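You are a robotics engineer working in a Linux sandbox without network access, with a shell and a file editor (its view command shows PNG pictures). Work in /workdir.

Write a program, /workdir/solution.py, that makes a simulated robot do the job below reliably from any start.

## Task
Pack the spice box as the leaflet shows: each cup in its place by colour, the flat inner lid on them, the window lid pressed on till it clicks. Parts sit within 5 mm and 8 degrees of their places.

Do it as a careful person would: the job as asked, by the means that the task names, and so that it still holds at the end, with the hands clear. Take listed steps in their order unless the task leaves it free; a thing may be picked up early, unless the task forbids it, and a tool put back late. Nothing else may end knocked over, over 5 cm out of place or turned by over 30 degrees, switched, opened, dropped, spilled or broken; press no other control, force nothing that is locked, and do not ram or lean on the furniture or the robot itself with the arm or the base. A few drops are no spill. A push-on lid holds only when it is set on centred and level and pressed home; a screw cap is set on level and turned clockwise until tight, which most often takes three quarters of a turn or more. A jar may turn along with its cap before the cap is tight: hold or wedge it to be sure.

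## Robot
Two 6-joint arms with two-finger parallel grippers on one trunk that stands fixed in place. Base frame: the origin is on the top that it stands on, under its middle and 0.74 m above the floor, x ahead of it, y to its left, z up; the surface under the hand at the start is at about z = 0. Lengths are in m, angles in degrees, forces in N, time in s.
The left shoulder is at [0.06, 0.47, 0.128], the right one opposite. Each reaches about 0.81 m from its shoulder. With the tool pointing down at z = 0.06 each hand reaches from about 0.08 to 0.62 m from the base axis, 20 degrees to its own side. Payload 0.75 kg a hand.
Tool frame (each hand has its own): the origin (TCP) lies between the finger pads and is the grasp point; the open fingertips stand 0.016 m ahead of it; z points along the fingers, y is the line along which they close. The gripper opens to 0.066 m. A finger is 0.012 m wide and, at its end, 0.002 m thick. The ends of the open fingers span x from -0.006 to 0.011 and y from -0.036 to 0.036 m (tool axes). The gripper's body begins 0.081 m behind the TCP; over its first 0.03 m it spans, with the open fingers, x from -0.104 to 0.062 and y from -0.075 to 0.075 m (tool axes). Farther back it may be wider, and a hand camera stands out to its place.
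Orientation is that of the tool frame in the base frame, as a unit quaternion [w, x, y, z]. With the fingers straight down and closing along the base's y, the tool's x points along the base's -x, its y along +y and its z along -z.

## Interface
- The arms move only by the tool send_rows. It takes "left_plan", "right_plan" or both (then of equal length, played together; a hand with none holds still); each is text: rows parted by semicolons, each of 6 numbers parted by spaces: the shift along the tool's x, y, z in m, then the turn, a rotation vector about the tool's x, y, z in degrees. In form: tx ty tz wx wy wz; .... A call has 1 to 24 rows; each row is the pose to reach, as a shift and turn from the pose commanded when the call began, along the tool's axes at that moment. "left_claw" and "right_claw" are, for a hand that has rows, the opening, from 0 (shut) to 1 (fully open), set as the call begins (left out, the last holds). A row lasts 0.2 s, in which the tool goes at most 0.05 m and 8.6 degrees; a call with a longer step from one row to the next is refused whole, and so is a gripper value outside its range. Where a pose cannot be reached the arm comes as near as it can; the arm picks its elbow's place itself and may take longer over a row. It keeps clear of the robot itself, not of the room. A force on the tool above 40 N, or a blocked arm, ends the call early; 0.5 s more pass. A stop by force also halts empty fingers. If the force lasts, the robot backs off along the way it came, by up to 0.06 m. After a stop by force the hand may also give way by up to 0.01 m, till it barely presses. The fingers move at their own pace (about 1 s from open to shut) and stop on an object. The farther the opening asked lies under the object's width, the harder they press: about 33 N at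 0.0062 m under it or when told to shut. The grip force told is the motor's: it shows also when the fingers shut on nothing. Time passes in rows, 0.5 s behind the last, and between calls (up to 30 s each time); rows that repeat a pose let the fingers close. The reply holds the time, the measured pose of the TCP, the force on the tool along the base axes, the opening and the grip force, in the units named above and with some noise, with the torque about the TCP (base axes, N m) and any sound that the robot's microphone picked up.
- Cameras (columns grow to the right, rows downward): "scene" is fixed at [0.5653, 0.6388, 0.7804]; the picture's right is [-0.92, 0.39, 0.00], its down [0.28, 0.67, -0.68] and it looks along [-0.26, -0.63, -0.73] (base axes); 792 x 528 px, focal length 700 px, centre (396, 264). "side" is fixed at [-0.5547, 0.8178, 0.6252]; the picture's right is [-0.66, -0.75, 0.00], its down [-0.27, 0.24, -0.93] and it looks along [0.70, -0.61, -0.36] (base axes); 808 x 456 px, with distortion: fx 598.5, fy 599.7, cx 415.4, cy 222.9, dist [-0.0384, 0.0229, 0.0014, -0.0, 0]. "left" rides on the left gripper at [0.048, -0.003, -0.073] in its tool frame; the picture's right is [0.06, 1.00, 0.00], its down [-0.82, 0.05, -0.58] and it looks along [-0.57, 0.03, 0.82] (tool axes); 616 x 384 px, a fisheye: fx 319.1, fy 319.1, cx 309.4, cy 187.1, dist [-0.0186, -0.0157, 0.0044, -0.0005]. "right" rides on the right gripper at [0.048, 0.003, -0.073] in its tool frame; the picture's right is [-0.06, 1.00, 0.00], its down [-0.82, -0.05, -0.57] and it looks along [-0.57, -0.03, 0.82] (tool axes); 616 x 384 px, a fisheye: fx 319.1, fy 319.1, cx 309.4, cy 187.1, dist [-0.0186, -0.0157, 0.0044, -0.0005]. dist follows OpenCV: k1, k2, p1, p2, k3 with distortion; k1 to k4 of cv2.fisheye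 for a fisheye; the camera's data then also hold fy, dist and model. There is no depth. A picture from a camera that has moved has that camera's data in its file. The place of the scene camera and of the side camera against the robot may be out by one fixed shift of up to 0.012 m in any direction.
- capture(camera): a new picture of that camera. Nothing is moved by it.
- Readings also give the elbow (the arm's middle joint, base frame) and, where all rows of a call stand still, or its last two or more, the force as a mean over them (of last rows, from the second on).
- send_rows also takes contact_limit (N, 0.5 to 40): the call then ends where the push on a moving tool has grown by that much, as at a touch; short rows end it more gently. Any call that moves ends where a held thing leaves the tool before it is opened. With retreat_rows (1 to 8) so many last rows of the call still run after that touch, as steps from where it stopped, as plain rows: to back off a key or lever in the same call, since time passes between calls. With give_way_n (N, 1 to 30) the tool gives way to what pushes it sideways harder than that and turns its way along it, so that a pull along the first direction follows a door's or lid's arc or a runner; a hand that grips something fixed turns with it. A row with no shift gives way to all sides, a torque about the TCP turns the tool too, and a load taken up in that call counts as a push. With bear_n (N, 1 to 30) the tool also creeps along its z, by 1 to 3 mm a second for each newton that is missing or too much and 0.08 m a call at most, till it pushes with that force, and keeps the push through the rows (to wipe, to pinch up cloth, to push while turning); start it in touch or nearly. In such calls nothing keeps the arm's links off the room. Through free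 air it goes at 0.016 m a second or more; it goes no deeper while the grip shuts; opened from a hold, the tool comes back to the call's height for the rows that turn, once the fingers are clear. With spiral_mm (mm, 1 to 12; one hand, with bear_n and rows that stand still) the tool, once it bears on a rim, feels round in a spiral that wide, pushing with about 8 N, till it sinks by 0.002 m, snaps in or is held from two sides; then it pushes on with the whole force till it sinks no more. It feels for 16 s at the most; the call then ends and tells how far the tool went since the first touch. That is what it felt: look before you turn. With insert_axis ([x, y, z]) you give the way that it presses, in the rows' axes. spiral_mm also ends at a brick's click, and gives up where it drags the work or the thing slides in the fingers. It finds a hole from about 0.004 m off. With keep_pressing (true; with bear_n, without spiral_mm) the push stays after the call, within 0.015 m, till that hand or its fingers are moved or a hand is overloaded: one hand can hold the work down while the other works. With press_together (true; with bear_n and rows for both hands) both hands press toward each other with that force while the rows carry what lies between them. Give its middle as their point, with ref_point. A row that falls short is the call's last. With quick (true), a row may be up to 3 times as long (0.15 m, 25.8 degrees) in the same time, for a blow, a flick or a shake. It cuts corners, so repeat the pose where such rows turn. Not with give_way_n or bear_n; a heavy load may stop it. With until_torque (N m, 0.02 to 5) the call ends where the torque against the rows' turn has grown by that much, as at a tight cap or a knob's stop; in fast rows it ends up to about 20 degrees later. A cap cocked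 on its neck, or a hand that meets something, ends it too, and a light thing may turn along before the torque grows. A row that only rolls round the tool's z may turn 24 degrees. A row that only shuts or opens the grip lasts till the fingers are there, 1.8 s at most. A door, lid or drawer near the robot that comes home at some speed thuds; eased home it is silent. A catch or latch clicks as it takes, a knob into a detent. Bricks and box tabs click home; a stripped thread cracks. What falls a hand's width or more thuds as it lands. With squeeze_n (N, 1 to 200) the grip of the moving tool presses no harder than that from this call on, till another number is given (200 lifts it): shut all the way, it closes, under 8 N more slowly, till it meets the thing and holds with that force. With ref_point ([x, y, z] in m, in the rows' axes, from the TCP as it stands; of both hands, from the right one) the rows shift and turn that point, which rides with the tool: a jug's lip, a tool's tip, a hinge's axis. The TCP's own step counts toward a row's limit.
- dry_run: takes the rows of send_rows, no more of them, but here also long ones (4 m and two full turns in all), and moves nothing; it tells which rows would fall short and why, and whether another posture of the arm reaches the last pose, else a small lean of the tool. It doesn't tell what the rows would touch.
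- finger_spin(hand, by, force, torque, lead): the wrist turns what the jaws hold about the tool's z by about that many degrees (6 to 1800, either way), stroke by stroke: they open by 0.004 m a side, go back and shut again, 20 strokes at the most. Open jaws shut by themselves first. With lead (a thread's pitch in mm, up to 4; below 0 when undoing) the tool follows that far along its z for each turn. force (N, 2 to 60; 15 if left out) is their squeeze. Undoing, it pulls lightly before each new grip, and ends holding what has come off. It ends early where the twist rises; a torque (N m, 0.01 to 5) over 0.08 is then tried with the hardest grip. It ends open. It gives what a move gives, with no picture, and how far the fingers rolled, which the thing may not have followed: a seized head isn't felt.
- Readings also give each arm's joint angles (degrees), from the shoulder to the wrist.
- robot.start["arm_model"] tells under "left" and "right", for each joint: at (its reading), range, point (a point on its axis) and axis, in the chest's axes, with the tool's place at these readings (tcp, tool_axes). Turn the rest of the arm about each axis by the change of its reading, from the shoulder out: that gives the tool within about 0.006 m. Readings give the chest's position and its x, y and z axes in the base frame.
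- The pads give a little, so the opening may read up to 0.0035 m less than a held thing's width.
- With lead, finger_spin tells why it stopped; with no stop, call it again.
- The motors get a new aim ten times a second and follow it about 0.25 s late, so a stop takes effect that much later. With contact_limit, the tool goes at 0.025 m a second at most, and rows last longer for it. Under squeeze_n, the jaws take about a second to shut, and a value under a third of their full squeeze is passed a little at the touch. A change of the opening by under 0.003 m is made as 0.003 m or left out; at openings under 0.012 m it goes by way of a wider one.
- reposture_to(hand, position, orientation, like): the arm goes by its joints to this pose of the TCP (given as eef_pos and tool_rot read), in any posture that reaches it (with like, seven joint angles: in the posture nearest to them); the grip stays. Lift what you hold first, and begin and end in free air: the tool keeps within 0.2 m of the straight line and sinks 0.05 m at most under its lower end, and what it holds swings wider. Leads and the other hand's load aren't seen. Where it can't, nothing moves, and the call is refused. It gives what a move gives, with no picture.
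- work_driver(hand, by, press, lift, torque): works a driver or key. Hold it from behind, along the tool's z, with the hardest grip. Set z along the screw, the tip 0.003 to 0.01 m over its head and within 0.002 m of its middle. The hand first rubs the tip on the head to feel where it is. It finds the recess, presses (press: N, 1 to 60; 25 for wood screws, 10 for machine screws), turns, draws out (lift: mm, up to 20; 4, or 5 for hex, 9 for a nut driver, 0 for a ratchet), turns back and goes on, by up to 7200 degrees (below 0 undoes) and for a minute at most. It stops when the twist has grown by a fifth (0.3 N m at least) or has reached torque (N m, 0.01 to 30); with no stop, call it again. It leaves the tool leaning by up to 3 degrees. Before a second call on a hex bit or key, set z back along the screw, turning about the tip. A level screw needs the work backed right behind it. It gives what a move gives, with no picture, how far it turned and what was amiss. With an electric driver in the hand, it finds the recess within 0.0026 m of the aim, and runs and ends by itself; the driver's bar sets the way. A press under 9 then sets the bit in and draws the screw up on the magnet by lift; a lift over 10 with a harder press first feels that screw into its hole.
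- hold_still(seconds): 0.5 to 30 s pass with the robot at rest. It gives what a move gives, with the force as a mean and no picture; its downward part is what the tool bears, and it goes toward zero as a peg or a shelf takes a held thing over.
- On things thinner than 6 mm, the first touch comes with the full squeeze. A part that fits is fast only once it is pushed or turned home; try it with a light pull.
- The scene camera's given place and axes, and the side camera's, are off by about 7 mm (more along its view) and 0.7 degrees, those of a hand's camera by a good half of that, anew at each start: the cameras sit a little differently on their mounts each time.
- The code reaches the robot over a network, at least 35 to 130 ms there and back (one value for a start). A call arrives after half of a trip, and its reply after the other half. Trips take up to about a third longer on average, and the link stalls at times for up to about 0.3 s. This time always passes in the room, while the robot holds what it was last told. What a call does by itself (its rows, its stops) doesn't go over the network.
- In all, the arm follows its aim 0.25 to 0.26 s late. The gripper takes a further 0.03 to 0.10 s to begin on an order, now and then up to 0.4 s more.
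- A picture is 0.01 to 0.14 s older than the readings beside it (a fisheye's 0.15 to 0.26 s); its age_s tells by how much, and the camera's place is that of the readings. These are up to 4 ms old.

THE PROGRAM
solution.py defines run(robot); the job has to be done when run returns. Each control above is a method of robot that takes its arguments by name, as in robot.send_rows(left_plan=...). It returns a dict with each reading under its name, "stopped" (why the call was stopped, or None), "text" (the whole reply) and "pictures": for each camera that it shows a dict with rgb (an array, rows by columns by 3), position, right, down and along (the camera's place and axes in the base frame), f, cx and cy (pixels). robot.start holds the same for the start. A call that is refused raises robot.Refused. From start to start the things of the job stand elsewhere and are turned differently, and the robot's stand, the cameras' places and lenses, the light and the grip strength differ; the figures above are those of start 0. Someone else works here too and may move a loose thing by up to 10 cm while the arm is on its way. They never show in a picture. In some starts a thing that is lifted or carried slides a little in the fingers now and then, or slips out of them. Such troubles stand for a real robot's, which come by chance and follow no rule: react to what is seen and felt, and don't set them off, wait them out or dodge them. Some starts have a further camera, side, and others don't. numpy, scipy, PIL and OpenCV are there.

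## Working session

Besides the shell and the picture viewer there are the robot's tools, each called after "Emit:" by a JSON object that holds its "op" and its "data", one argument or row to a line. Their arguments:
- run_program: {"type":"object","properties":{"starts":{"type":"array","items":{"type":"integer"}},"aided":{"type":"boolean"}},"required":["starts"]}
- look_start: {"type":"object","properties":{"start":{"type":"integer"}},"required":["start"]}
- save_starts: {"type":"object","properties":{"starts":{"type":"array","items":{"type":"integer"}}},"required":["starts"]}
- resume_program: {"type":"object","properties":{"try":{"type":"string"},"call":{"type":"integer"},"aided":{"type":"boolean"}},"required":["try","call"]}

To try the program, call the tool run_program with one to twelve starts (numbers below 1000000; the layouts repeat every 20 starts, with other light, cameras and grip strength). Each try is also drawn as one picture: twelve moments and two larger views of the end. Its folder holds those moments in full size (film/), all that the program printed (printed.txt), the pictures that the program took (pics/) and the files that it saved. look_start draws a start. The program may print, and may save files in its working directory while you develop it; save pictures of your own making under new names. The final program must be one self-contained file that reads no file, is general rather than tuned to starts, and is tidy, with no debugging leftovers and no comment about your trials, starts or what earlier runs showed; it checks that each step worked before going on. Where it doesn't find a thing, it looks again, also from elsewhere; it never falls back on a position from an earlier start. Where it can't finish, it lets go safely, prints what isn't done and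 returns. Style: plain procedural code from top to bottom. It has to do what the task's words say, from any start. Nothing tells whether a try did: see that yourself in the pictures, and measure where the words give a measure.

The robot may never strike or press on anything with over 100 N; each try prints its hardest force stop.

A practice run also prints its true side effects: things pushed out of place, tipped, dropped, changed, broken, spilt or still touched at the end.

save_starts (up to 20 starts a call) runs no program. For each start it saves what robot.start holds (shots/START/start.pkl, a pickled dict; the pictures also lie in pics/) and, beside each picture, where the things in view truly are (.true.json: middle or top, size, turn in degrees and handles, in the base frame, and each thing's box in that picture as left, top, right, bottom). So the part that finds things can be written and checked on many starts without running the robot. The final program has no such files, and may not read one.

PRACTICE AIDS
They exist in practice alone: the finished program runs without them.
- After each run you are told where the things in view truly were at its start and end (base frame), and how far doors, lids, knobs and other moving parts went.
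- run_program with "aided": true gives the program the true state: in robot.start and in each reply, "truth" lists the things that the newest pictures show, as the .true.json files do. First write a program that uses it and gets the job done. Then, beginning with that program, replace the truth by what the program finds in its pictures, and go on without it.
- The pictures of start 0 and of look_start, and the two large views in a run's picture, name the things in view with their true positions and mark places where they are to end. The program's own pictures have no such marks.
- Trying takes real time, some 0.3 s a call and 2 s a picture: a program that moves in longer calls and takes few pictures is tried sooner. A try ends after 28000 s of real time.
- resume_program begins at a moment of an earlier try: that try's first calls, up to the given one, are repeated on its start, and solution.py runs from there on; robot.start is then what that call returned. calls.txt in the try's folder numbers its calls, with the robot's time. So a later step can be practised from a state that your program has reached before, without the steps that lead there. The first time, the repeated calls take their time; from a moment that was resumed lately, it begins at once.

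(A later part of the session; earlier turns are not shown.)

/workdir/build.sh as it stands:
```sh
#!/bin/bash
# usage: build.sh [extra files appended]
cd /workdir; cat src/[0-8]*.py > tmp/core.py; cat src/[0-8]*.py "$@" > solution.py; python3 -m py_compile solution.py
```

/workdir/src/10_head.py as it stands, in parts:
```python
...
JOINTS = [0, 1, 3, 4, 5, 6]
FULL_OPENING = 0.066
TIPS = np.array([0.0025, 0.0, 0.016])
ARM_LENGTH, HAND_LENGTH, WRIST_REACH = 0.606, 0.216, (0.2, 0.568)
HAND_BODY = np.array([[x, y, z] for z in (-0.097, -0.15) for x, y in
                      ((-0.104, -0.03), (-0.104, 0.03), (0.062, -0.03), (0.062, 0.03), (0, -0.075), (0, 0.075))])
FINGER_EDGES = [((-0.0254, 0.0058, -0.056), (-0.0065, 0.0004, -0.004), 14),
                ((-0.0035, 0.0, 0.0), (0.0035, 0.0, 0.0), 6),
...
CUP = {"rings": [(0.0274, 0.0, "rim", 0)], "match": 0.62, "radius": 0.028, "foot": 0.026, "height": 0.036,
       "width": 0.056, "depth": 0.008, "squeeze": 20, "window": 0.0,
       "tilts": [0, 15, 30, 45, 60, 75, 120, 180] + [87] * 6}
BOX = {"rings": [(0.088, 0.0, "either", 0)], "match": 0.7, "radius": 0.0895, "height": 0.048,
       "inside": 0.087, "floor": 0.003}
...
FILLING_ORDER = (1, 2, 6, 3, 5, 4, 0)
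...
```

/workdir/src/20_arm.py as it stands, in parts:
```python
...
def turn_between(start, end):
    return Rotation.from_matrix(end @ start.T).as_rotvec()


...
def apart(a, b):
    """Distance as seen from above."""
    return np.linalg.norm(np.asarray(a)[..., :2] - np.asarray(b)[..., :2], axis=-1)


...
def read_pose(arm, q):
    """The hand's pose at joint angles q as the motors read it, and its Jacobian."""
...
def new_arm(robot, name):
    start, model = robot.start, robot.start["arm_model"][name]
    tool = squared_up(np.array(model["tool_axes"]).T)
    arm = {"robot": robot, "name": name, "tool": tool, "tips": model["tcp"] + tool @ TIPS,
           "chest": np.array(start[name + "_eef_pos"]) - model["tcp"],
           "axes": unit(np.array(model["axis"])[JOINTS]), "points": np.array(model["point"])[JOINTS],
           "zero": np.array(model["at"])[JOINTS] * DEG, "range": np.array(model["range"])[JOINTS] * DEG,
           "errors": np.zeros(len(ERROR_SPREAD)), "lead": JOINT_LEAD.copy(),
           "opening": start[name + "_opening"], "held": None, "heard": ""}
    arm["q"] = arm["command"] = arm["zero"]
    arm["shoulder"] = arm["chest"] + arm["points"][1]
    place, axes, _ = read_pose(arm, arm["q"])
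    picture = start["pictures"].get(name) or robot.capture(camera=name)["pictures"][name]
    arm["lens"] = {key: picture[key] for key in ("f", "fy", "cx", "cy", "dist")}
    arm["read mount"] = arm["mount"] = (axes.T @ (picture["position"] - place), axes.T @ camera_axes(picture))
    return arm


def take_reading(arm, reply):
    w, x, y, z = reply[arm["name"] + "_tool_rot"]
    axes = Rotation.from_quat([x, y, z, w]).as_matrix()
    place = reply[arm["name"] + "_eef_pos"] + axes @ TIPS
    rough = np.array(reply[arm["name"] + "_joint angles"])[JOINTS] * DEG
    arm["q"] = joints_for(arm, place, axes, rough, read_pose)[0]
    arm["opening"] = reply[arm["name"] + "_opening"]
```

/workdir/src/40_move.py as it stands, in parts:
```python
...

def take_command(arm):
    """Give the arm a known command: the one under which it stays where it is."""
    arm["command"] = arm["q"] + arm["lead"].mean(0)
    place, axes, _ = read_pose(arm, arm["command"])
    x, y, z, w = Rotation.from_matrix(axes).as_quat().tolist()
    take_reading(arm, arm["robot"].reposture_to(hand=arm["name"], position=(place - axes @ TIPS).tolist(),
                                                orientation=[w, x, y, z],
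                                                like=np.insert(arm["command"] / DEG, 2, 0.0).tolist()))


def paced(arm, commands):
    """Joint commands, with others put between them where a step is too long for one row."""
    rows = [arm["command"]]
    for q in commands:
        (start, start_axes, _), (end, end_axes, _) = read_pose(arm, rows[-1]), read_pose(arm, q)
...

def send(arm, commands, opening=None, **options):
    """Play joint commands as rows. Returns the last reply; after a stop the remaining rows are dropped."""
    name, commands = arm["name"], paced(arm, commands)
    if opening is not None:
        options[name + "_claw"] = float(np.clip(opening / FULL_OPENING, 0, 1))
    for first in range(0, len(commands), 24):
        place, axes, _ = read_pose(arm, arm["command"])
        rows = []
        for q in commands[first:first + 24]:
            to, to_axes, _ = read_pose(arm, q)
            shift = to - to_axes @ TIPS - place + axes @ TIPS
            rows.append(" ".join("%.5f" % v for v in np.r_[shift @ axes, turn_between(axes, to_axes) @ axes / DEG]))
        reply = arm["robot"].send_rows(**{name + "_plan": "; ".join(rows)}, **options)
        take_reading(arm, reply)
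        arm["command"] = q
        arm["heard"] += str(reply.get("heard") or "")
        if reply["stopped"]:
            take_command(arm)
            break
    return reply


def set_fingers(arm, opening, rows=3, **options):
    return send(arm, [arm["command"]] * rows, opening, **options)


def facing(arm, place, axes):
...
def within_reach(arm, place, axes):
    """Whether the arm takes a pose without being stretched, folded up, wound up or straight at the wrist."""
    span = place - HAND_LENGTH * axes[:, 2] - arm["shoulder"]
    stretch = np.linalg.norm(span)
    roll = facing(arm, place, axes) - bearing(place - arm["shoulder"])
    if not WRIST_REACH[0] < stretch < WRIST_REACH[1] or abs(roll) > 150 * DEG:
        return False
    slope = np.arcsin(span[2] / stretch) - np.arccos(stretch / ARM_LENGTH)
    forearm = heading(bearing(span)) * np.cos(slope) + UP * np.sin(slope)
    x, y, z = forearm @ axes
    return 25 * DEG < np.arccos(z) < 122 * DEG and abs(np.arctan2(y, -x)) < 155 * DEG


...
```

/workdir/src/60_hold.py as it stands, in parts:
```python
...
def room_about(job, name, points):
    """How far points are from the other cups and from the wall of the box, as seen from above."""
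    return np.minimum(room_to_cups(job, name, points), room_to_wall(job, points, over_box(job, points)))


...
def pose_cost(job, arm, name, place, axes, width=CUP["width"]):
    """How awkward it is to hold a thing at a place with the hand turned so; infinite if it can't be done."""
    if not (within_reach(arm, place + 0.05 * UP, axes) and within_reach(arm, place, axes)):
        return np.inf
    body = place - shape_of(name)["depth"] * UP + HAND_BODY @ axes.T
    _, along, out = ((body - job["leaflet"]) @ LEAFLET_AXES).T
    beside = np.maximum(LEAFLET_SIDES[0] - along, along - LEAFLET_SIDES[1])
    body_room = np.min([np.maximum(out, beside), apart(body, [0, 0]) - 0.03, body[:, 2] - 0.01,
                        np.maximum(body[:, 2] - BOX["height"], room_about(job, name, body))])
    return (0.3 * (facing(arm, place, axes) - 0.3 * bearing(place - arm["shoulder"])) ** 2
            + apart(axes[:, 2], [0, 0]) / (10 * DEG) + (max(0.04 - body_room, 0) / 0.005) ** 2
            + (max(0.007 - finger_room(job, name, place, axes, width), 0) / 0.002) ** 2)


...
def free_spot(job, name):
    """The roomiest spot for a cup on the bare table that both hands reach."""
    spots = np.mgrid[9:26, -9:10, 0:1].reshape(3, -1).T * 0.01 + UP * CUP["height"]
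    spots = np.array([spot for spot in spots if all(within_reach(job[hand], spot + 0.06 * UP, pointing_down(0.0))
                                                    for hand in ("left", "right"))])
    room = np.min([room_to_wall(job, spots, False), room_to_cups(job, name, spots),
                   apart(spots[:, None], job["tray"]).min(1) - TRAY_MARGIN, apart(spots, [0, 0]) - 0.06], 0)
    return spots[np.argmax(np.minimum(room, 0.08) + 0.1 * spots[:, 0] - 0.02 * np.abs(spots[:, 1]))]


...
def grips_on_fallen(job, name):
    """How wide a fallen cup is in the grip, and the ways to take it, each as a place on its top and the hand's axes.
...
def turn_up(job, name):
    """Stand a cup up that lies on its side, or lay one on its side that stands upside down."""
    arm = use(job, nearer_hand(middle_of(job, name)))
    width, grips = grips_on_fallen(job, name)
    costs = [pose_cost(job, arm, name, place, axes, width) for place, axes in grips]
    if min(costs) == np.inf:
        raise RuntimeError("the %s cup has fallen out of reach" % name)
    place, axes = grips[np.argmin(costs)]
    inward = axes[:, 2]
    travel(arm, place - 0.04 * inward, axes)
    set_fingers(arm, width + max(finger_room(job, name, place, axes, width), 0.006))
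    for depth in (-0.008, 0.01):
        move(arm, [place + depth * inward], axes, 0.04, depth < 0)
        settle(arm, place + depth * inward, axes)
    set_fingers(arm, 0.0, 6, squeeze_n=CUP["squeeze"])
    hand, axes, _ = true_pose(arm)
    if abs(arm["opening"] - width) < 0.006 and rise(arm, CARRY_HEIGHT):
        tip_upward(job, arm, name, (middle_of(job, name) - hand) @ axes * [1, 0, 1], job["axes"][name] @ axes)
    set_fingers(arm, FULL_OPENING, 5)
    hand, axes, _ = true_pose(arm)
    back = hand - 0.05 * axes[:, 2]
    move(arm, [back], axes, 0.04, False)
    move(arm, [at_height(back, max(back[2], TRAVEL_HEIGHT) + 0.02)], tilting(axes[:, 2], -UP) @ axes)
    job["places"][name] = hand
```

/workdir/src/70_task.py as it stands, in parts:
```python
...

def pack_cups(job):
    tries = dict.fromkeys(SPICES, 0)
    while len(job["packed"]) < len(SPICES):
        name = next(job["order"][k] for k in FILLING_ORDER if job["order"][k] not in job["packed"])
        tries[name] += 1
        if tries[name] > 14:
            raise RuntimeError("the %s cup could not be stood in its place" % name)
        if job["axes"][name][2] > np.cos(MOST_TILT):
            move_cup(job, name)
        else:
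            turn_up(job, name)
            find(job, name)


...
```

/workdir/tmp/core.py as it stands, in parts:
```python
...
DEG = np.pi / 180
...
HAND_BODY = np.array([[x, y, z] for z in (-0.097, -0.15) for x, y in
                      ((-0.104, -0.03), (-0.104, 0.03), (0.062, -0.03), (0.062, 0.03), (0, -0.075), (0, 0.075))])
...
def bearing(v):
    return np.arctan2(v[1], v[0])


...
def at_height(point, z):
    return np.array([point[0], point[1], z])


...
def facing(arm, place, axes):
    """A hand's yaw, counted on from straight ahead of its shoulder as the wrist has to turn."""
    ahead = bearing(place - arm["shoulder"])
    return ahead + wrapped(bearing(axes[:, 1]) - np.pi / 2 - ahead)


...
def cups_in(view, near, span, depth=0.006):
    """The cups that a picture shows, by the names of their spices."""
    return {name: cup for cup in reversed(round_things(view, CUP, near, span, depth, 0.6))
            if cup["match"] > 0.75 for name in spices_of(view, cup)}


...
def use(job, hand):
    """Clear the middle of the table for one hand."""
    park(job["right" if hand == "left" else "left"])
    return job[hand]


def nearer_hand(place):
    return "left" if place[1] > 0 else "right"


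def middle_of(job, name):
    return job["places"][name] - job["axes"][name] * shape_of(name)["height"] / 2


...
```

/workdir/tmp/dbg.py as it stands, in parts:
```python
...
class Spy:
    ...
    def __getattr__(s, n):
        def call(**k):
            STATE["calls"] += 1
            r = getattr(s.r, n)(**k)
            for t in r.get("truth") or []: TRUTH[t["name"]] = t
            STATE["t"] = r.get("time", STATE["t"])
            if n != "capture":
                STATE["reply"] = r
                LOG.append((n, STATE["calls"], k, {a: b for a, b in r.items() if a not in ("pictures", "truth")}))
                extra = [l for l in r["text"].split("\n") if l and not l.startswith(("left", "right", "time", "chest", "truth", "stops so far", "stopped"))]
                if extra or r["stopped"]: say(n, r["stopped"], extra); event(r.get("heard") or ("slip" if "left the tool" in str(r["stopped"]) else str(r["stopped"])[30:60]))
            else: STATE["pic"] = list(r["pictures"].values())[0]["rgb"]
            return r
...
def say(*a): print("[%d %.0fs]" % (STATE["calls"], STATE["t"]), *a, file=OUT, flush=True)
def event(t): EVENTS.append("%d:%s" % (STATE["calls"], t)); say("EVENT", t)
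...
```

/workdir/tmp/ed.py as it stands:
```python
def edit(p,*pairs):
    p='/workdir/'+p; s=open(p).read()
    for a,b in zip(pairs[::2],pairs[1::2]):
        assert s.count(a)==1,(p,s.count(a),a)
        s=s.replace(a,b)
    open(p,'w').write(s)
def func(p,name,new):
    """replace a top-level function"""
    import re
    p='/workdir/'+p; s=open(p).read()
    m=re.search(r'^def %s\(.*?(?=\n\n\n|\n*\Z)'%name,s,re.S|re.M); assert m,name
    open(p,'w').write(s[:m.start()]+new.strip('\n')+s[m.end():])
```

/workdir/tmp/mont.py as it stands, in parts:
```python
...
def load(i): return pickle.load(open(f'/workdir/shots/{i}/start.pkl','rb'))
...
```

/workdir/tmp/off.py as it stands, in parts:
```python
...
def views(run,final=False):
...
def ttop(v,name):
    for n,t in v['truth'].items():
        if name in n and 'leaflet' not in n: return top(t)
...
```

```bash
cd /workdir && ./build.sh tmp/dbg.py; cd tmp; python3 - <<'E'
from off import *
import collections,re
out,arms=pickle.load(open('../runs/016_start23/pole.pkl','rb'))
print(len(out),collections.Counter(tuple(o[5].keys()) for o in out))
C=collections.defaultdict(list)
for o in out: C[re.sub(r'left|right|[-\d.]+','#',o[5]['text'])].append(o)
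for k,v in sorted(C.items(),key=lambda kv:-len(kv[1]))[:5]: print(len(v),str(v[0][5])[:700])
print(len(C))
E
```

```text
900 Counter({('stopped', 'text', 'every row is in reach', 'truth'): 717, ('stopped', 'text', 'left hand would fall short', 'truth'): 102, ('stopped', 'text', 'right hand would fall short', 'truth'): 81})
717 {'stopped': None, 'text': 'every row is in reach', 'every row is in reach': '', 'truth': [{'name': 'spice box', 'centre': [0.283, -0.064, 0.024], 'size': [0.179, 0.179, 0.048], 'yaw': 175.0, 'tilt': 0, 'foot_top_z': [0.0, 0.048]}, {'name': 'turmeric cup', 'centre': [0.248, 0.117, 0.022], 'size': [0.056, 0.056, 0.036], 'yaw': 86.0, 'tilt': 0, 'foot_top_z': [0.004, 0.04]}, {'name': 'chilli powder cup', 'centre': [0.336, 0.253, 0.022], 'size': [0.056, 0.056, 0.036], 'yaw': 86.0, 'tilt': 0, 'foot_top_z': [0.004, 0.04]}, {'name': 'cardamom cup', 'centre': [0.401, 0.105, 0.022], 'size': [0.056, 0.056, 0.036], 'yaw': 86.0, 'tilt': 0, 'foot_top_z': [0.004, 0.04]}, {'name': 'urad dal cup', 'centre': 
62 {'stopped': None, 'text': 'right hand would fall short: row 5 (row 5: joint 6 at its end (1 is at the shoulder); short by 0.006 m and 64.0 degrees; another posture of the arm reaches the last pose)', 'right hand would fall short': 'row 5 (row 5: joint 6 at its end (1 is at the shoulder); short by 0.006 m and 64.0 degrees; another posture of the arm reaches the last pose)', 'truth': [{'name': 'spice box', 'centre': [0.283, -0.064, 0.024], 'size': [0.179, 0.179, 0.048], 'yaw': 175.0, 'tilt': 0, 'foot_top_z': [0.0, 0.048]}, {'name': 'turmeric cup', 'centre': [0.248, 0.117, 0.022], 'size': [0.056, 0.056, 0.036], 'yaw': 86.0, 'tilt': 0, 'foot_top_z': [0.004, 0.04]}, {'name': 'chilli powder cup', 
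40 {'stopped': None, 'text': "right hand would fall short: row 5 (row 5: the arm would meet the robot's body; short by 0.036 m and 15.0 degrees; no clear posture reaches the last pose from here; it does with the tool turned by [9.0, -17.0, 23.0] degrees about the base axes)", 'right hand would fall short': "row 5 (row 5: the arm would meet the robot's body; short by 0.036 m and 15.0 degrees; no clear posture reaches the last pose from here; it does with the tool turned by [9.0, -17.0, 23.0] degrees about the base axes)", 'truth': [{'name': 'spice box', 'centre': [0.283, -0.064, 0.024], 'size': [0.179, 0.179, 0.048], 'yaw': 175.0, 'tilt': 0, 'foot_top_z': [0.0, 0.048]}, {'name': 'turmeric cup', 
31 {'stopped': None, 'text': "right hand would fall short: row 4, 5 (row 4: the arm would meet the robot's body; short by 0.018 m and 9.0 degrees; no clear posture reaches the last pose from here)", 'right hand would fall short': "row 4, 5 (row 4: the arm would meet the robot's body; short by 0.018 m and 9.0 degrees; no clear posture reaches the last pose from here)", 'truth': [{'name': 'spice box', 'centre': [0.283, -0.064, 0.024], 'size': [0.179, 0.179, 0.048], 'yaw': 175.0, 'tilt': 0, 'foot_top_z': [0.0, 0.048]}, {'name': 'turmeric cup', 'centre': [0.248, 0.117, 0.022], 'size': [0.056, 0.056, 0.036], 'yaw': 86.0, 'tilt': 0, 'foot_top_z': [0.004, 0.04]}, {'name': 'chilli powder cup', 'centre'
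17 {'stopped': None, 'text': "right hand would fall short: row 4, 5 (row 4: the arm would meet the robot's body; short by 0.029 m and 5.0 degrees; no clear posture reaches the last pose from here; it does with the tool turned by [8.0, 29.0, 2.0] degrees about the base axes)", 'right hand would fall short': "row 4, 5 (row 4: the arm would meet the robot's body; short by 0.029 m and 5.0 degrees; no clear posture reaches the last pose from here; it does with the tool turned by [8.0, 29.0, 2.0] degrees about the base axes)", 'truth': [{'name': 'spice box', 'centre': [0.283, -0.064, 0.024], 'size': [0.179, 0.179, 0.048], 'yaw': 175.0, 'tilt': 0, 'foot_top_z': [0.0, 0.048]}, {'name': 'turmeric cup', 
9
```

```bash
cd /workdir/tmp; cat > pole.py <<'E'
from off import *
import collections,re
out,arms=pickle.load(open('../runs/016_start23/pole.pkl','rb'))
def cls(o):
    m=re.search(r'\(row \d+: ([^;(]*)',o[5]['text']); return m.group(1).strip() if m else 'ok'
if __name__=='__main__':
  print(collections.Counter(map(cls,out))); print((arms['right']['range']/DEG).round().T, (arms['right']['zero']/DEG).round(), arms['right']['axes'].round(1).tolist())
  for c in set(map(cls,out)):
    Q=np.array([o[3] for o in out if cls(o)==c])/DEG; print(c,Q.min(0).round(),Q.max(0).round())
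  for o in [o for o in out if 'joint' in cls(o)][::8]:
    a=arms[o[0]]; print(o[0][0],(o[3]/DEG).round(), 'roll %.0f'%((facing(a,o[1],o[2])-bearing(o[1]-a['shoulder']))/DEG),'tilt %.0f'%(np.arccos(-o[2][2,2])/DEG),o[5]['text'][28:120])
E
python3 pole.py
```

```text
Counter({'ok': 717, "the arm would meet the robot's body": 120, 'joint 6 at its end': 59, 'joint 5 at its end': 2, "the arm can't take that pose from this posture": 1, 'joint 4 at its end': 1})
[[-175. -104.    2. -175. -105. -175.]
 [ 175.   70.  178.  175.  126.  175.]] [52. 14. 73.  0. 93. 51.] [[0.0, 0.0, 1.0], [-0.8, 0.6, 0.0], [-0.8, 0.6, 0.0], [0.6, 0.8, 0.0], [-0.8, 0.6, 0.0], [-0.0, -0.0, -1.0]]
joint 4 at its end [106.  -3. 150. -93.  39. -30.] [106.  -3. 150. -93.  39. -30.]
joint 5 at its end [  72.   26.   54.   25.   94. -151.] [  74.   29.   70.   46.  103. -151.]
the arm can't take that pose from this posture [111.   1. 145. -99.  34. 229.] [111.   1. 145. -99.  34. 229.]
ok [  40.  -43.   52. -109.   24. -153.] [118.  54. 151. 103. 122. 154.]
the arm would meet the robot's body [  72.   -3.   54. -101.   24. -226.] [117.  53. 144.  88. 120. 153.]
joint 6 at its end [  68.  -14.   54. -106.   24. -153.] [115.  45. 148.  28. 115. 213.]
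r [  91.   19.   67.   -0.   94. -120.] roll 121 tilt 0  row 5 (row 5: joint 6 at its end (1 is at the shoulder); short by 0.006 m and 64.0 degrees;
r [  82.   42.   61.   -0.   77. -140.] roll 140 tilt 0  row 5 (row 5: joint 6 at its end (1 is at the shoulder); short by 0.005 m and 44.0 degrees;
r [  87.   41.   63.   -0.   76. -142.] roll 142 tilt 0  row 5 (row 5: joint 6 at its end (1 is at the shoulder); short by 0.005 m and 42.0 degrees;
r [  92.   -6.   99.   -0.   87. -134.] roll 135 tilt 0  row 5 (row 5: joint 6 at its end (1 is at the shoulder); short by 0.005 m and 50.0 degrees;
l [  68.   -1.  130.   11.   42. -150.] roll -138 tilt 12 row 5 (row 5: joint 6 at its end (1 is at the shoulder); short by 0.002 m and 32.0 degrees; 
l [  84.   37.   67.   -0.   76. -129.] roll -129 tilt 0 row 5 (row 5: joint 6 at its end (1 is at the shoulder); short by 0.005 m and 56.0 degrees; 
l [  84.   21.   68.   15.   71. -137.] roll -130 tilt 25 row 5 (row 5: joint 6 at its end (1 is at the shoulder); short by 0.006 m and 46.0 degrees; 
l [  81.   27.   88.   -9.   56. -139.] roll -146 tilt 12 row 4 (row 4: joint 6 at its end (1 is at the shoulder); short by 0.003 m and 41.0 degrees; 
```

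```bash
cd /workdir/tmp; cat > pole2.py <<'E'
from pole import *
from scipy.optimize import minimize
D=[o for o in out if cls(o) in('ok',"the arm would meet the robot's body")]
D=[o for o in D if cls(o)=='ok' or re.search(r'%d \(row'%o[4],o[5]['text'])]
P=np.array([o[1] for o in D]); A=np.array([o[2] for o in D]); y=np.array([cls(o)=='ok' for o in D])*2-1
def clear(S):
    W=P[:,None]+np.einsum('nij,kj->nki',A,S[:,:3]); return (np.linalg.norm(W[...,:2],axis=2)-S[:,3]).min(1)
rng=np.random.default_rng(0); print(len(D),(y<0).sum())
for K in(1,2,3,4):
    best=None
    for t in range(12):
        x0=np.c_[rng.normal(0,.03,K),np.zeros(K),rng.uniform(-.25,0,K),np.full(K,.08)].ravel()*100
        r=minimize(lambda x:np.logaddexp(0,-y*clear(x.reshape(-1,4)/100)/.004).sum(),x0,method='L-BFGS-B')
        if best is None or r.fun<best.fun: best=r
    S=best.x.reshape(-1,4)/100; c=clear(S); print(K,round(best.fun),S.round(3).tolist(),'worst blocked %.3f'%c[y<0].max(),'least ok %.3f'%c[y>0].min(),(c*y<0).sum())
E
python3 pole2.py
```

```text
836 119
1 397 [[-0.013, 0.001, -0.092, 0.084]] worst blocked 0.093 least ok -0.051 84
2 326 [[-0.02, -0.008, -0.135, 0.073], [-0.005, 0.016, -0.027, 0.072]] worst blocked 0.061 least ok -0.052 70
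3 240 [[-0.002, 0.039, -0.042, 0.063], [0.018, -0.072, -0.035, 0.034], [-0.036, -0.008, -0.143, 0.061]] worst blocked 0.056 least ok -0.047 61
4 231 [[0.018, -0.072, -0.035, 0.034], [-0.006, 0.026, -0.133, 0.048], [-0.039, -0.01, -0.145, 0.058], [-0.001, 0.04, -0.029, 0.061]] worst blocked 0.050 least ok -0.046 57
```

```bash
cd /workdir/tmp; cat > pole2.py <<'E'
from pole import *
from scipy.optimize import minimize
D=[o for o in out if cls(o) in('ok',"the arm would meet the robot's body")]
D=[o for o in D if cls(o)=='ok' or re.search(r'%d \(row'%o[4],o[5]['text'])]
P=np.array([o[1] for o in D]); A=np.array([o[2] for o in D]); y=np.array([cls(o)=='ok' for o in D])*2-1
def clear(S,c):
    S=np.vstack([S,S*[1,-1,1,1]])
    W=P[:,None]+np.einsum('nij,kj->nki',A,S[:,:3]); return (np.linalg.norm(W[...,:2]-[c[0],0],axis=2)-S[:,3]+c[1]*10*W[...,2]).min(1)
if __name__=='__main__':
  rng=np.random.default_rng(0)
  for z in(.03,.04,.12,.2): print(z,(y[P[:,2]==z]<0).mean().round(2),end='; ')
  for K in(2,4,6):
    best=None
    for t in range(6):
        x0=np.r_[np.c_[rng.normal(0,.05,(K,2)),rng.uniform(-.25,0,K),np.full(K,.05)].ravel()*100,0,0]
        r=minimize(lambda x:np.log1p(np.logaddexp(0,-y*clear(x[:-2].reshape(-1,4)/100,x[-2:]/100)/.005)).sum(),x0,method='L-BFGS-B')
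        if best is None or r.fun<best.fun: best=r
    S=best.x[:-2].reshape(-1,4)/100; c=clear(S,best.x[-2:]/100); print(K,round(best.fun),S.round(3).tolist(),best.x[-2:].round(1),'worst blocked %.3f'%c[y<0].max(),'least ok %.3f'%c[y>0].min(),(c*y<0).sum())
  for i in np.argsort(c*y)[:10]: print(D[i][0][0],y[i],c[i].round(3),P[i].round(2),A[i][:,2].round(1),A[i][:,0].round(1),D[i][5]['text'][28:40],D[i][5]['text'][80:120])
E
python3 pole2.py
```

```text
0.03 0.25; 0.04 0.22; 0.12 0.05; 0.2 0.04; 2 49 [[0.017, 0.044, -0.019, 0.104], [-0.023, -0.0, -0.114, 0.178]] [-4.   3.9] worst blocked 0.056 least ok -0.029 25
4 47 [[0.071, 0.105, -0.142, -0.08], [0.0, -0.032, -0.043, 0.125], [-0.009, 0.032, -0.134, 0.15], [-0.078, 0.01, -0.12, 0.123]] [-3.6  3.8] worst blocked 0.044 least ok -0.028 29
6 44 [[-0.068, 0.005, -0.126, 0.112], [-0.037, -0.048, -0.024, 0.071], [-0.047, 0.024, -0.208, 0.09], [-0.004, 0.031, -0.128, 0.125], [0.022, 0.053, -0.028, 0.081], [0.036, 0.055, -0.239, 0.034]] [-2.1  3.3] worst blocked 0.055 least ok -0.008 22
r -1 0.055 [ 0.08 -0.11  0.2 ] [ 0.8  0.2 -0.6] [ 0.6 -0.6  0.5]  row 4, 5 (r y; short by 0.013 m and 10.0 degrees; an
r -1 0.046 [ 0.06 -0.08  0.2 ] [ 0.7  0.4 -0.6] [0.4 0.5 0.7]  row 3, 4 (r y; short by 0.044 m and 46.0 degrees; an
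l -1 0.045 [0.08 0.11 0.03] [ 0.5 -0.6 -0.6] [ 0.4 -0.5  0.8] row 4, 5 (ro ; short by 0.059 m and 62.0 degrees; ano
l -1 0.031 [0.02 0.11 0.2 ] [ 0.4  0.2 -0.9] [0.9 0.1 0.4] row 4, 5 (ro ; short by 0.027 m and 17.0 degrees; ano
l -1 0.03 [0.05 0.11 0.04] [ 0.  -0.4 -0.9] [ 0.7 -0.7  0.3] row 5 (row 5 hort by 0.022 m and 260.0 degrees; anoth
l -1 0.021 [0.03 0.14 0.03] [ 0.4  0.1 -0.9] [ 0.9 -0.   0.4] row 4, 5 (ro ; short by 0.049 m and 30.0 degrees; ano
l -1 0.021 [0.06 0.13 0.03] [ 0.8 -0.  -0.6] [0.6 0.3 0.7] row 4, 5 (ro ; short by 0.047 m and 29.0 degrees; ano
r -1 0.014 [0.06 0.06 0.04] [-0.7  0.4 -0.6] [-0.3  0.7  0.7]  row 5 (row  short by 0.003 m and 1.0 degrees; no cle
r -1 0.011 [0.02 0.06 0.2 ] [-0.3  0.7 -0.6] [ 0.9  0.3 -0.1]  row 4, 5 (r y; short by 0.039 m and 30.0 degrees; an
l -1 0.008 [ 0.07 -0.04  0.03] [-0.4 -0.1 -0.9] [ 0.6  0.7 -0.3] row 5 (row 5 hort by 0.02 m and 10.0 degrees; no clea
```

```bash
cd /workdir/tmp; cat > pole3.py <<'E'
from pole2 import *
keep=np.array([cls(o)=='ok' or 'no clear posture' in o[5]['text'] for o in D]); P,A,y=P[keep],A[keep],y[keep]; print(len(y),(y<0).sum())
def rep(n,f,x0):
    r=minimize(lambda x:np.logaddexp(0,-y*f(x/100)/.004).sum(),np.array(x0)*100,method='Powell'); c=f(r.x/100)
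    print(n,round(r.fun),(r.x/100).round(3),'worst blocked',np.sort(c[y<0])[-3:].round(3),'least ok %.3f'%c[y>0].min(),(c*y<0).sum())
def pts(S): return P[:,None]+np.einsum('nij,kj->nki',A,np.array(S))
def d(W,x): return np.hypot(W[...,0]-x[0]+x[1]*10*W[...,2],W[...,1])
rep('body',lambda x:(d(pts(np.vstack([HAND_BODY,[[x[3],s*x[4],x[5]] for s in(-1,1)]])),x)-x[2]).min(1),[0,.03,.05,0,.045,-.02])
rep('3 spheres',lambda x:(d(pts([[x[3],s*x[4],x[5]] for s in(-1,1)]+[[x[6],0,x[7]]]),x)-[x[2],x[2],x[8]]).min(1),[0,.03,.05,0,.045,-.02,-.02,-.12,.1])
rep('3 sph 3d',lambda x:(np.linalg.norm(pts([[x[3],s*x[4],x[5]] for s in(-1,1)]+[[x[6],0,x[7]]])-[x[0],0,x[1]],axis=2)-[x[2],x[2],x[8]]).min(1),[0,.03,.05,0,.045,-.02,-.02,-.12,.1])
rep('2 spheres',lambda x:(d(pts([[0,0,x[3]],[x[4],0,x[5]]]),x)-[x[2],x[6]]).min(1),[0,.03,.08,-.02,-.02,-.12,.1])
rep('5 spheres',lambda x:(d(pts([[x[3],s*x[4],x[5]] for s in(-1,1)]+[[x[6],0,x[7]],[x[9],0,x[10]]]),x)-[x[2],x[2],x[8],x[11]]).min(1),[0,.03,.05,0,.045,-.02,-.02,-.12,.1,0,-.22,.07])
E
python3 pole3.py
```

```text
820 103
body 65 [ 0.012  0.048  0.051 -0.005  0.059 -0.014] worst blocked [0.015 0.015 0.024] least ok -0.017 31
3 spheres 47 [ 0.044  0.044  0.071 -0.006  0.026 -0.062 -0.027 -0.128  0.096] worst blocked [0.008 0.009 0.009] least ok -0.017 19
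3 sph 3d 113 [-0.027  0.117  0.104 -0.006  0.016 -0.07  -0.03  -0.129  0.106] worst blocked [0.042 0.045 0.052] least ok -0.021 33
2 spheres 62 [ 0.048  0.046  0.056 -0.025 -0.013 -0.102  0.104] worst blocked [0.012 0.014 0.017] least ok -0.022 24
5 spheres 33 [ 0.042  0.045  0.067 -0.003  0.031 -0.056 -0.076 -0.127  0.064 -0.003 -0.118  0.087] worst blocked [0.007 0.007 0.012] least ok -0.011 17
```

```bash
cd /workdir/tmp; python3 - <<'E'
from ed import *
edit('src/10_head.py','''FINGER_EDGES = [''','''# The trunk is a pole that leans back. Balls about points of the hand have to stay clear of its axis.
TRUNK_FOOT, TRUNK_SLOPE = np.array([0.044, 0.0, 0.0]), np.array([-0.44, 0.0, 1.0])
HAND_BALLS = np.array([[-0.006, -0.026, -0.062], [-0.006, 0.026, -0.062], [-0.027, 0.0, -0.128]])
BALL_RADII = np.array([0.081, 0.081, 0.108])
FINGER_EDGES = [''')
edit('src/20_arm.py','"held": None, "heard": ""}','"held": None, "heard": "", "in step": False}')
func('src/40_move.py','take_command','''
def take_command(arm):
    """Give the arm a known command: the one under which it stays where it is."""
    arm["command"] = arm["q"] + arm["lead"].mean(0)
    place, axes, _ = read_pose(arm, arm["command"])
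    x, y, z, w = Rotation.from_matrix(axes).as_quat().tolist()
    try:
        take_reading(arm, arm["robot"].reposture_to(hand=arm["name"], position=(place - axes @ TIPS).tolist(),
                                                    orientation=[w, x, y, z],
                                                    like=np.insert(arm["command"] / DEG, 2, 0.0).tolist()))
        arm["in step"] = True
    except arm["robot"].Refused:
        arm["in step"] = False
''')
func('src/40_move.py','send','''
def send(arm, commands, opening=None, **options):
    """Play joint commands as rows, till they end, are stopped or fall short. Returns the last reply."""
    name, commands = arm["name"], paced(arm, commands)
    if opening is not None:
        options[name + "_claw"] = float(np.clip(opening / FULL_OPENING, 0, 1))
    for first in range(0, len(commands), ROWS):
        place, axes, _ = read_pose(arm, arm["command"])
        rows = []
        for q in commands[first:first + ROWS]:
            to, to_axes, _ = read_pose(arm, q)
            shift = to - to_axes @ TIPS - place + axes @ TIPS
            rows.append(" ".join("%.5f" % v for v in np.r_[shift @ axes, turn_between(axes, to_axes) @ axes / DEG]))
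        plan = {name + "_plan": "; ".join(rows)}
        short = np.abs(q - arm["command"]).max() > 1.5 * DEG and "fall short" in arm["robot"].dry_run(**plan)["text"]
        reply = arm["robot"].send_rows(**plan, **options)
        take_reading(arm, reply)
        arm["command"] = q
        arm["heard"] += str(reply.get("heard") or "")
        reply["stopped"] = reply["stopped"] or short
        if reply["stopped"] or not arm["in step"]:
            take_command(arm)
        if reply["stopped"]:
            break
    return reply
''')
edit('src/10_head.py','FULL_OPENING = 0.066\n','FULL_OPENING = 0.066\n# The rows to a call: few enough to make less than half a turn.\nROWS = 22\n')
edit('src/40_move.py','''    """Whether the arm takes a pose without being stretched, folded up, wound up or straight at the wrist."""''','''    """Whether the arm takes a pose clear of the trunk, neither stretched, folded up, wound up nor straight-wristed."""''',
'''        return False
    slope =''','''        return False
    balls = place + HAND_BALLS @ axes.T
    if np.any(apart(balls, TRUNK_FOOT + TRUNK_SLOPE * balls[:, 2:]) < BALL_RADII):
        return False
    slope =''')
edit('src/60_hold.py','''    body_room = np.min([np.maximum(out, beside), apart(body, [0, 0]) - 0.03, body[:, 2] - 0.01,
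                        np.maximum(body[:, 2] - BOX["height"], room_about(job, name, body))])''','''    body_room = np.min([np.maximum(out, beside), apart(body, TRUNK_FOOT + TRUNK_SLOPE * body[:, 2:]) - 0.04,
                        body[:, 2] - 0.01, np.maximum(body[:, 2] - BOX["height"], room_about(job, name, body))])''',
'apart(spots, [0, 0]) - 0.06], 0)','apart(spots, TRUNK_FOOT) - 0.03], 0)',
'''    arm = use(job, nearer_hand(middle_of(job, name)))
    width, grips = grips_on_fallen(job, name)
    costs = [pose_cost(job, arm, name, place, axes, width) for place, axes in grips]
    if min(costs) == np.inf:
        raise RuntimeError("the %s cup has fallen out of reach" % name)
    place, axes = grips[np.argmin(costs)]
''','''    width, grips = grips_on_fallen(job, name)
    cost, hand, best = min((pose_cost(job, job[hand], name, *grip, width), hand, k)
                           for hand in ("left", "right") for k, grip in enumerate(grips))
    if cost == np.inf:
        raise RuntimeError("the %s cup has fallen out of reach" % name)
    arm, (place, axes) = use(job, hand), grips[best]
''')
edit('src/70_task.py','''def pack_cups(job):
''','''def pack_cups(job):
    """Fill the box in order, but see first to a cup that has come to lie on top of something."""
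''','''        name = next(job["order"][k] for k in FILLING_ORDER if job["order"][k] not in job["packed"])
''','''        waiting = [job["order"][k] for k in FILLING_ORDER if job["order"][k] not in job["packed"]]
        name = max(waiting, key=lambda name: max(middle_of(job, name)[2], 0.8 * CUP["height"]))
''')
edit('tmp/dbg.py','''            if n != "capture":''','''            if n == "dry_run":
                if "short" in r["text"]: say(r["text"]); event("SHORT")
            elif n != "capture":''')
E
cd ..; ./build.sh tmp/dbg.py tmp/stress.py; grep -n "nearer_hand" src/*; cd tmp; ./pr.sh 015_start23 22 30; ./pr.sh 015_start26 655 662;  ./pr.sh 015_start9 486 494
```

```text
src/50_find.py:129:def nearer_hand(place):
src/50_find.py:151:    arm = use(job, nearer_hand(middle))
 22 r box .291 -.0696 .0465 d -62.8 -2.5 -1.5 m1.00 s0.85 tilt -1.4 2 err 8 -5.6 -1.5 0
 22 r box .2936 -.0637 .0474 d 18.8 -69.5 -.6 m1.00 s0.87 tilt -2.2 1 err 10.6 .3 -.6 0
 22 r box .2936 -.0669 .0471 d -32.2 -59.6 -.9 m0.97 s0.91 tilt -2 1.8 err 10.6 -2.9 -.9 0
 22 r box .2831 -.0612 .0471 d -61 -6.9 -.9 m1.00 s0.85 tilt .1 .3 err .1 2.8 -.9 0
 22 r box .2827 -.061 .0472 d 24.1 -69.9 -.8 m1.00 s0.87 tilt 0 .1 err -.3 3 -.8 0
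 22 r box .2829 -.061 .0471 d -27.7 -62.5 -.9 m0.97 s0.91 tilt 0 .3 err -.1 3 -.9 0
 22 >> move_cup chilli
 23 >> take chilli l
 25 MISS l chilli .3585 .2392 .0423 .336 .253 .04 0 
 27 EVENT !take chi l
 27 >> find chilli
 29 l chilli .3352 .2555 .0403 d -23.3 16.3 .3 m1.00 s1.00 tilt -1.2 1.4 err -.8 2.5 .3 0
 29 >> move_cup chilli
 29 >> take chilli l
 655 r window lid .3379 -.2884 .0611 d -62.1 131.6 4.1 m0.78 s0.66 tilt .3 -0 err -3.1 -.4 4.1 0
 655 >> take window lid r
 657 r window lid .3382 -.2901 .058 d .4 -1.7 -3 m0.93 s0.61 tilt .2 -.1 err -2.8 -2.1 1 0
 659 MISS r window lid .3382 -.2901 .058 .382 -.367 .057 0 
 661 EVENT !take win r
 661 >> find window lid
 486 l masoor .3078 .1112 .041 d .2 .1 .2 m1.00 s1.00 tilt .4 .2 err -6.2 2.2 1 0
 488 l masoor .3078 .1113 .041 d -0 .1 -0 m1.00 s1.00 tilt .4 .1 err -6.2 2.3 1 0
 490 send_rows stopped in row 4 left hand : the held thing left the tool; the commanded pose is now the measured one 
 490 EVENT slip
 493 EVENT !take mas l
 493 >> find masoor
```

```bash
cd /workdir/runs; for r in 015_* 014_* 011_*; do echo -n "$r: "; grep -A1 -E ">> take [a-z]+ l" $r/trace.txt | grep -E "see|MISS" | sed -E 's/.* (see|MISS) l ([a-z]{3}).*\] d \[([^]]*)\].*/\2 \3;/; s/.*MISS l ([a-z]{3}).*/\1 MISS;/; s/\.[0-9]?//g; s/ +/ /g' | head -8 | tr '\n' ' '; echo; done; cd ../tmp; python3 - <<'E'
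from off import *
V=views('015_start23',True)[:4]
for v in V:
    ahead = v["eye"] - v["eye axes"][:, 2] * v["eye"][2] / v["eye axes"][2, 2]
    f=cups_in(v,at_height(ahead,.04),.22,.008); print(v['call'],[(n[:3],*((c['centre']-ttop(v,n))*1e3).round().astype(int).tolist()) for n,c in f.items()], ttop(v,'chilli'))
E
```

```text
015_start22: chi 6 0 1; car 2 2 2; car 2 2 -0; cum 5 -1 1; ura 2 -5 4; mas 1 1 1; mus 5 3 2; 
015_start23: chi MISS; chi 0 1 1; chi 2 2 0; car 1 1 -1 ; car -0 -0 0; cum 1 1 1; 
015_start24: chi 0 2 -1; car -0 -0 0; cum -1 -1 0; ura 3 -19 10; mas 0 0 0; mas 0 -0 1; mus -1 -1 1; tur -2 -6 2; 
015_start25: chi 0 -0 0; car 0 0 1 ; cum 0 -0 1; ura 1 2 -2 ; mas 1 1 -0; mus -0 -1 1; 
015_start26: chi 9 -0 -3; chi 0 3 4 ; car -0 -1 2; cum -1 1 0; ura 2 -9 6; mas -0 0 0; mus -0 2 -0; tur -0 1 -0; 
015_start9: chi 8 10 -2; car -1 -0 -0; cum 7 4 1; ura 3 -14 9 ; ura 0 1 2 ; mas -0 2 -0; mas 0 0 0; mus 7 5 0; 
014_start7: chi 0 1 1 ; car -0 0 1; car 1 0 -1; cum -1 -3 1; cum 0 1 0; ura 2 -9 8; ura -0 1 2; mas 0 2 0; 
014_start9: chi 8 12 -3; car -0 -1 1 ; cum 7 4 1; cum 0 1 1; ura 4 -13 9; mas 0 2 -1; mus 6 5 -0; 
011_start12: chi 4 5 -3 ; car -0 -2 1; cum 7 7 3; ura 4 -13 9; mas 2 1 -1 ; mus 7 12 0; mus 0 1 1; tur 1 1 0; 
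011_start13: chi 0 6 -3; car 0 -0 2; cum 0 -5 1; ura 0 -0 -0; mas 0 -0 1 ; mus -0 -6 1; [408 551s] see r inner lid [ 077 -0717 0205] d [-0 -0 -2] m02 s06 tilt [0 0] err [ 7 7 -4] 0 [443 597s] see r window lid [ 089 -0465 0545] d [1 1 0] m09 s02 tilt [0 0] err [ 6 5 -2] 0 
011_start3: chi MISS; chi 0 1 1; car 0 0 1; cum 1 0 1; ura 1 -10 10; mas 0 1 0; mus -0 0 4 ; tur 0 -4 7 ; 
011_start4: chi 1 3 -1; car -0 -0 1; cum -0 -2 1; ura 2 -10 8; mas 1 1 -1; mus -0 -1 1; tur 0 0 0; [404 552s] see r inner lid [ 0207 -0533 0252] d [-0 0 0] m06 s09 tilt [0 0] err [-0 -2 0] 0 
011_start5: chi 1 -1 1; car 0 0 2; cum 1 -1 1; ura 0 4 -3; ura 0 1 2; mas 0 1 -0; mus 0 -1 1; [416 598s] see r inner lid [ 0732 -0921 0236] d [ 0 -0 -0] m03 s02 tilt [-0 -0] err [-2 -3 -1] 0 
011_start6: chi 11 1 -5; chi 0 0 1; car -0 0 -0; cum -0 2 2 ; ura 2 -8 6; mas 0 -0 0; mas 0 1 1; mus -0 5 0; 
011_start8: chi 13 -3 -7; 
011_start9: chi 8 11 -2; chi 0 0 1; 
5 [('mas', -1, 4, 0), ('mus', -2, 5, 0), ('ura', -2, 3, 0), ('chi', -1, 5, 1)] [0.336 0.253 0.04 ]
8 [('car', -1, 3, -1), ('tur', -1, 2, 0), ('mas', -2, 3, 0)] [0.336 0.253 0.04 ]
10 [('mus', 1, 7, -3), ('car', -1, 4, 0), ('chi', -1, 4, 1), ('mas', -1, 3, 1), ('tur', -1, 3, 1)] [0.336 0.253 0.04 ]
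12 [('car', 3, 2, -8), ('cum', -2, 4, 0), ('mus', -2, 4, -1), ('tur', -2, 3, -1), ('ura', -2, 3, -2), ('mas', -2, 3, -1), ('chi', -2, 4, 0)] [0.336 0.253 0.04 ]
```

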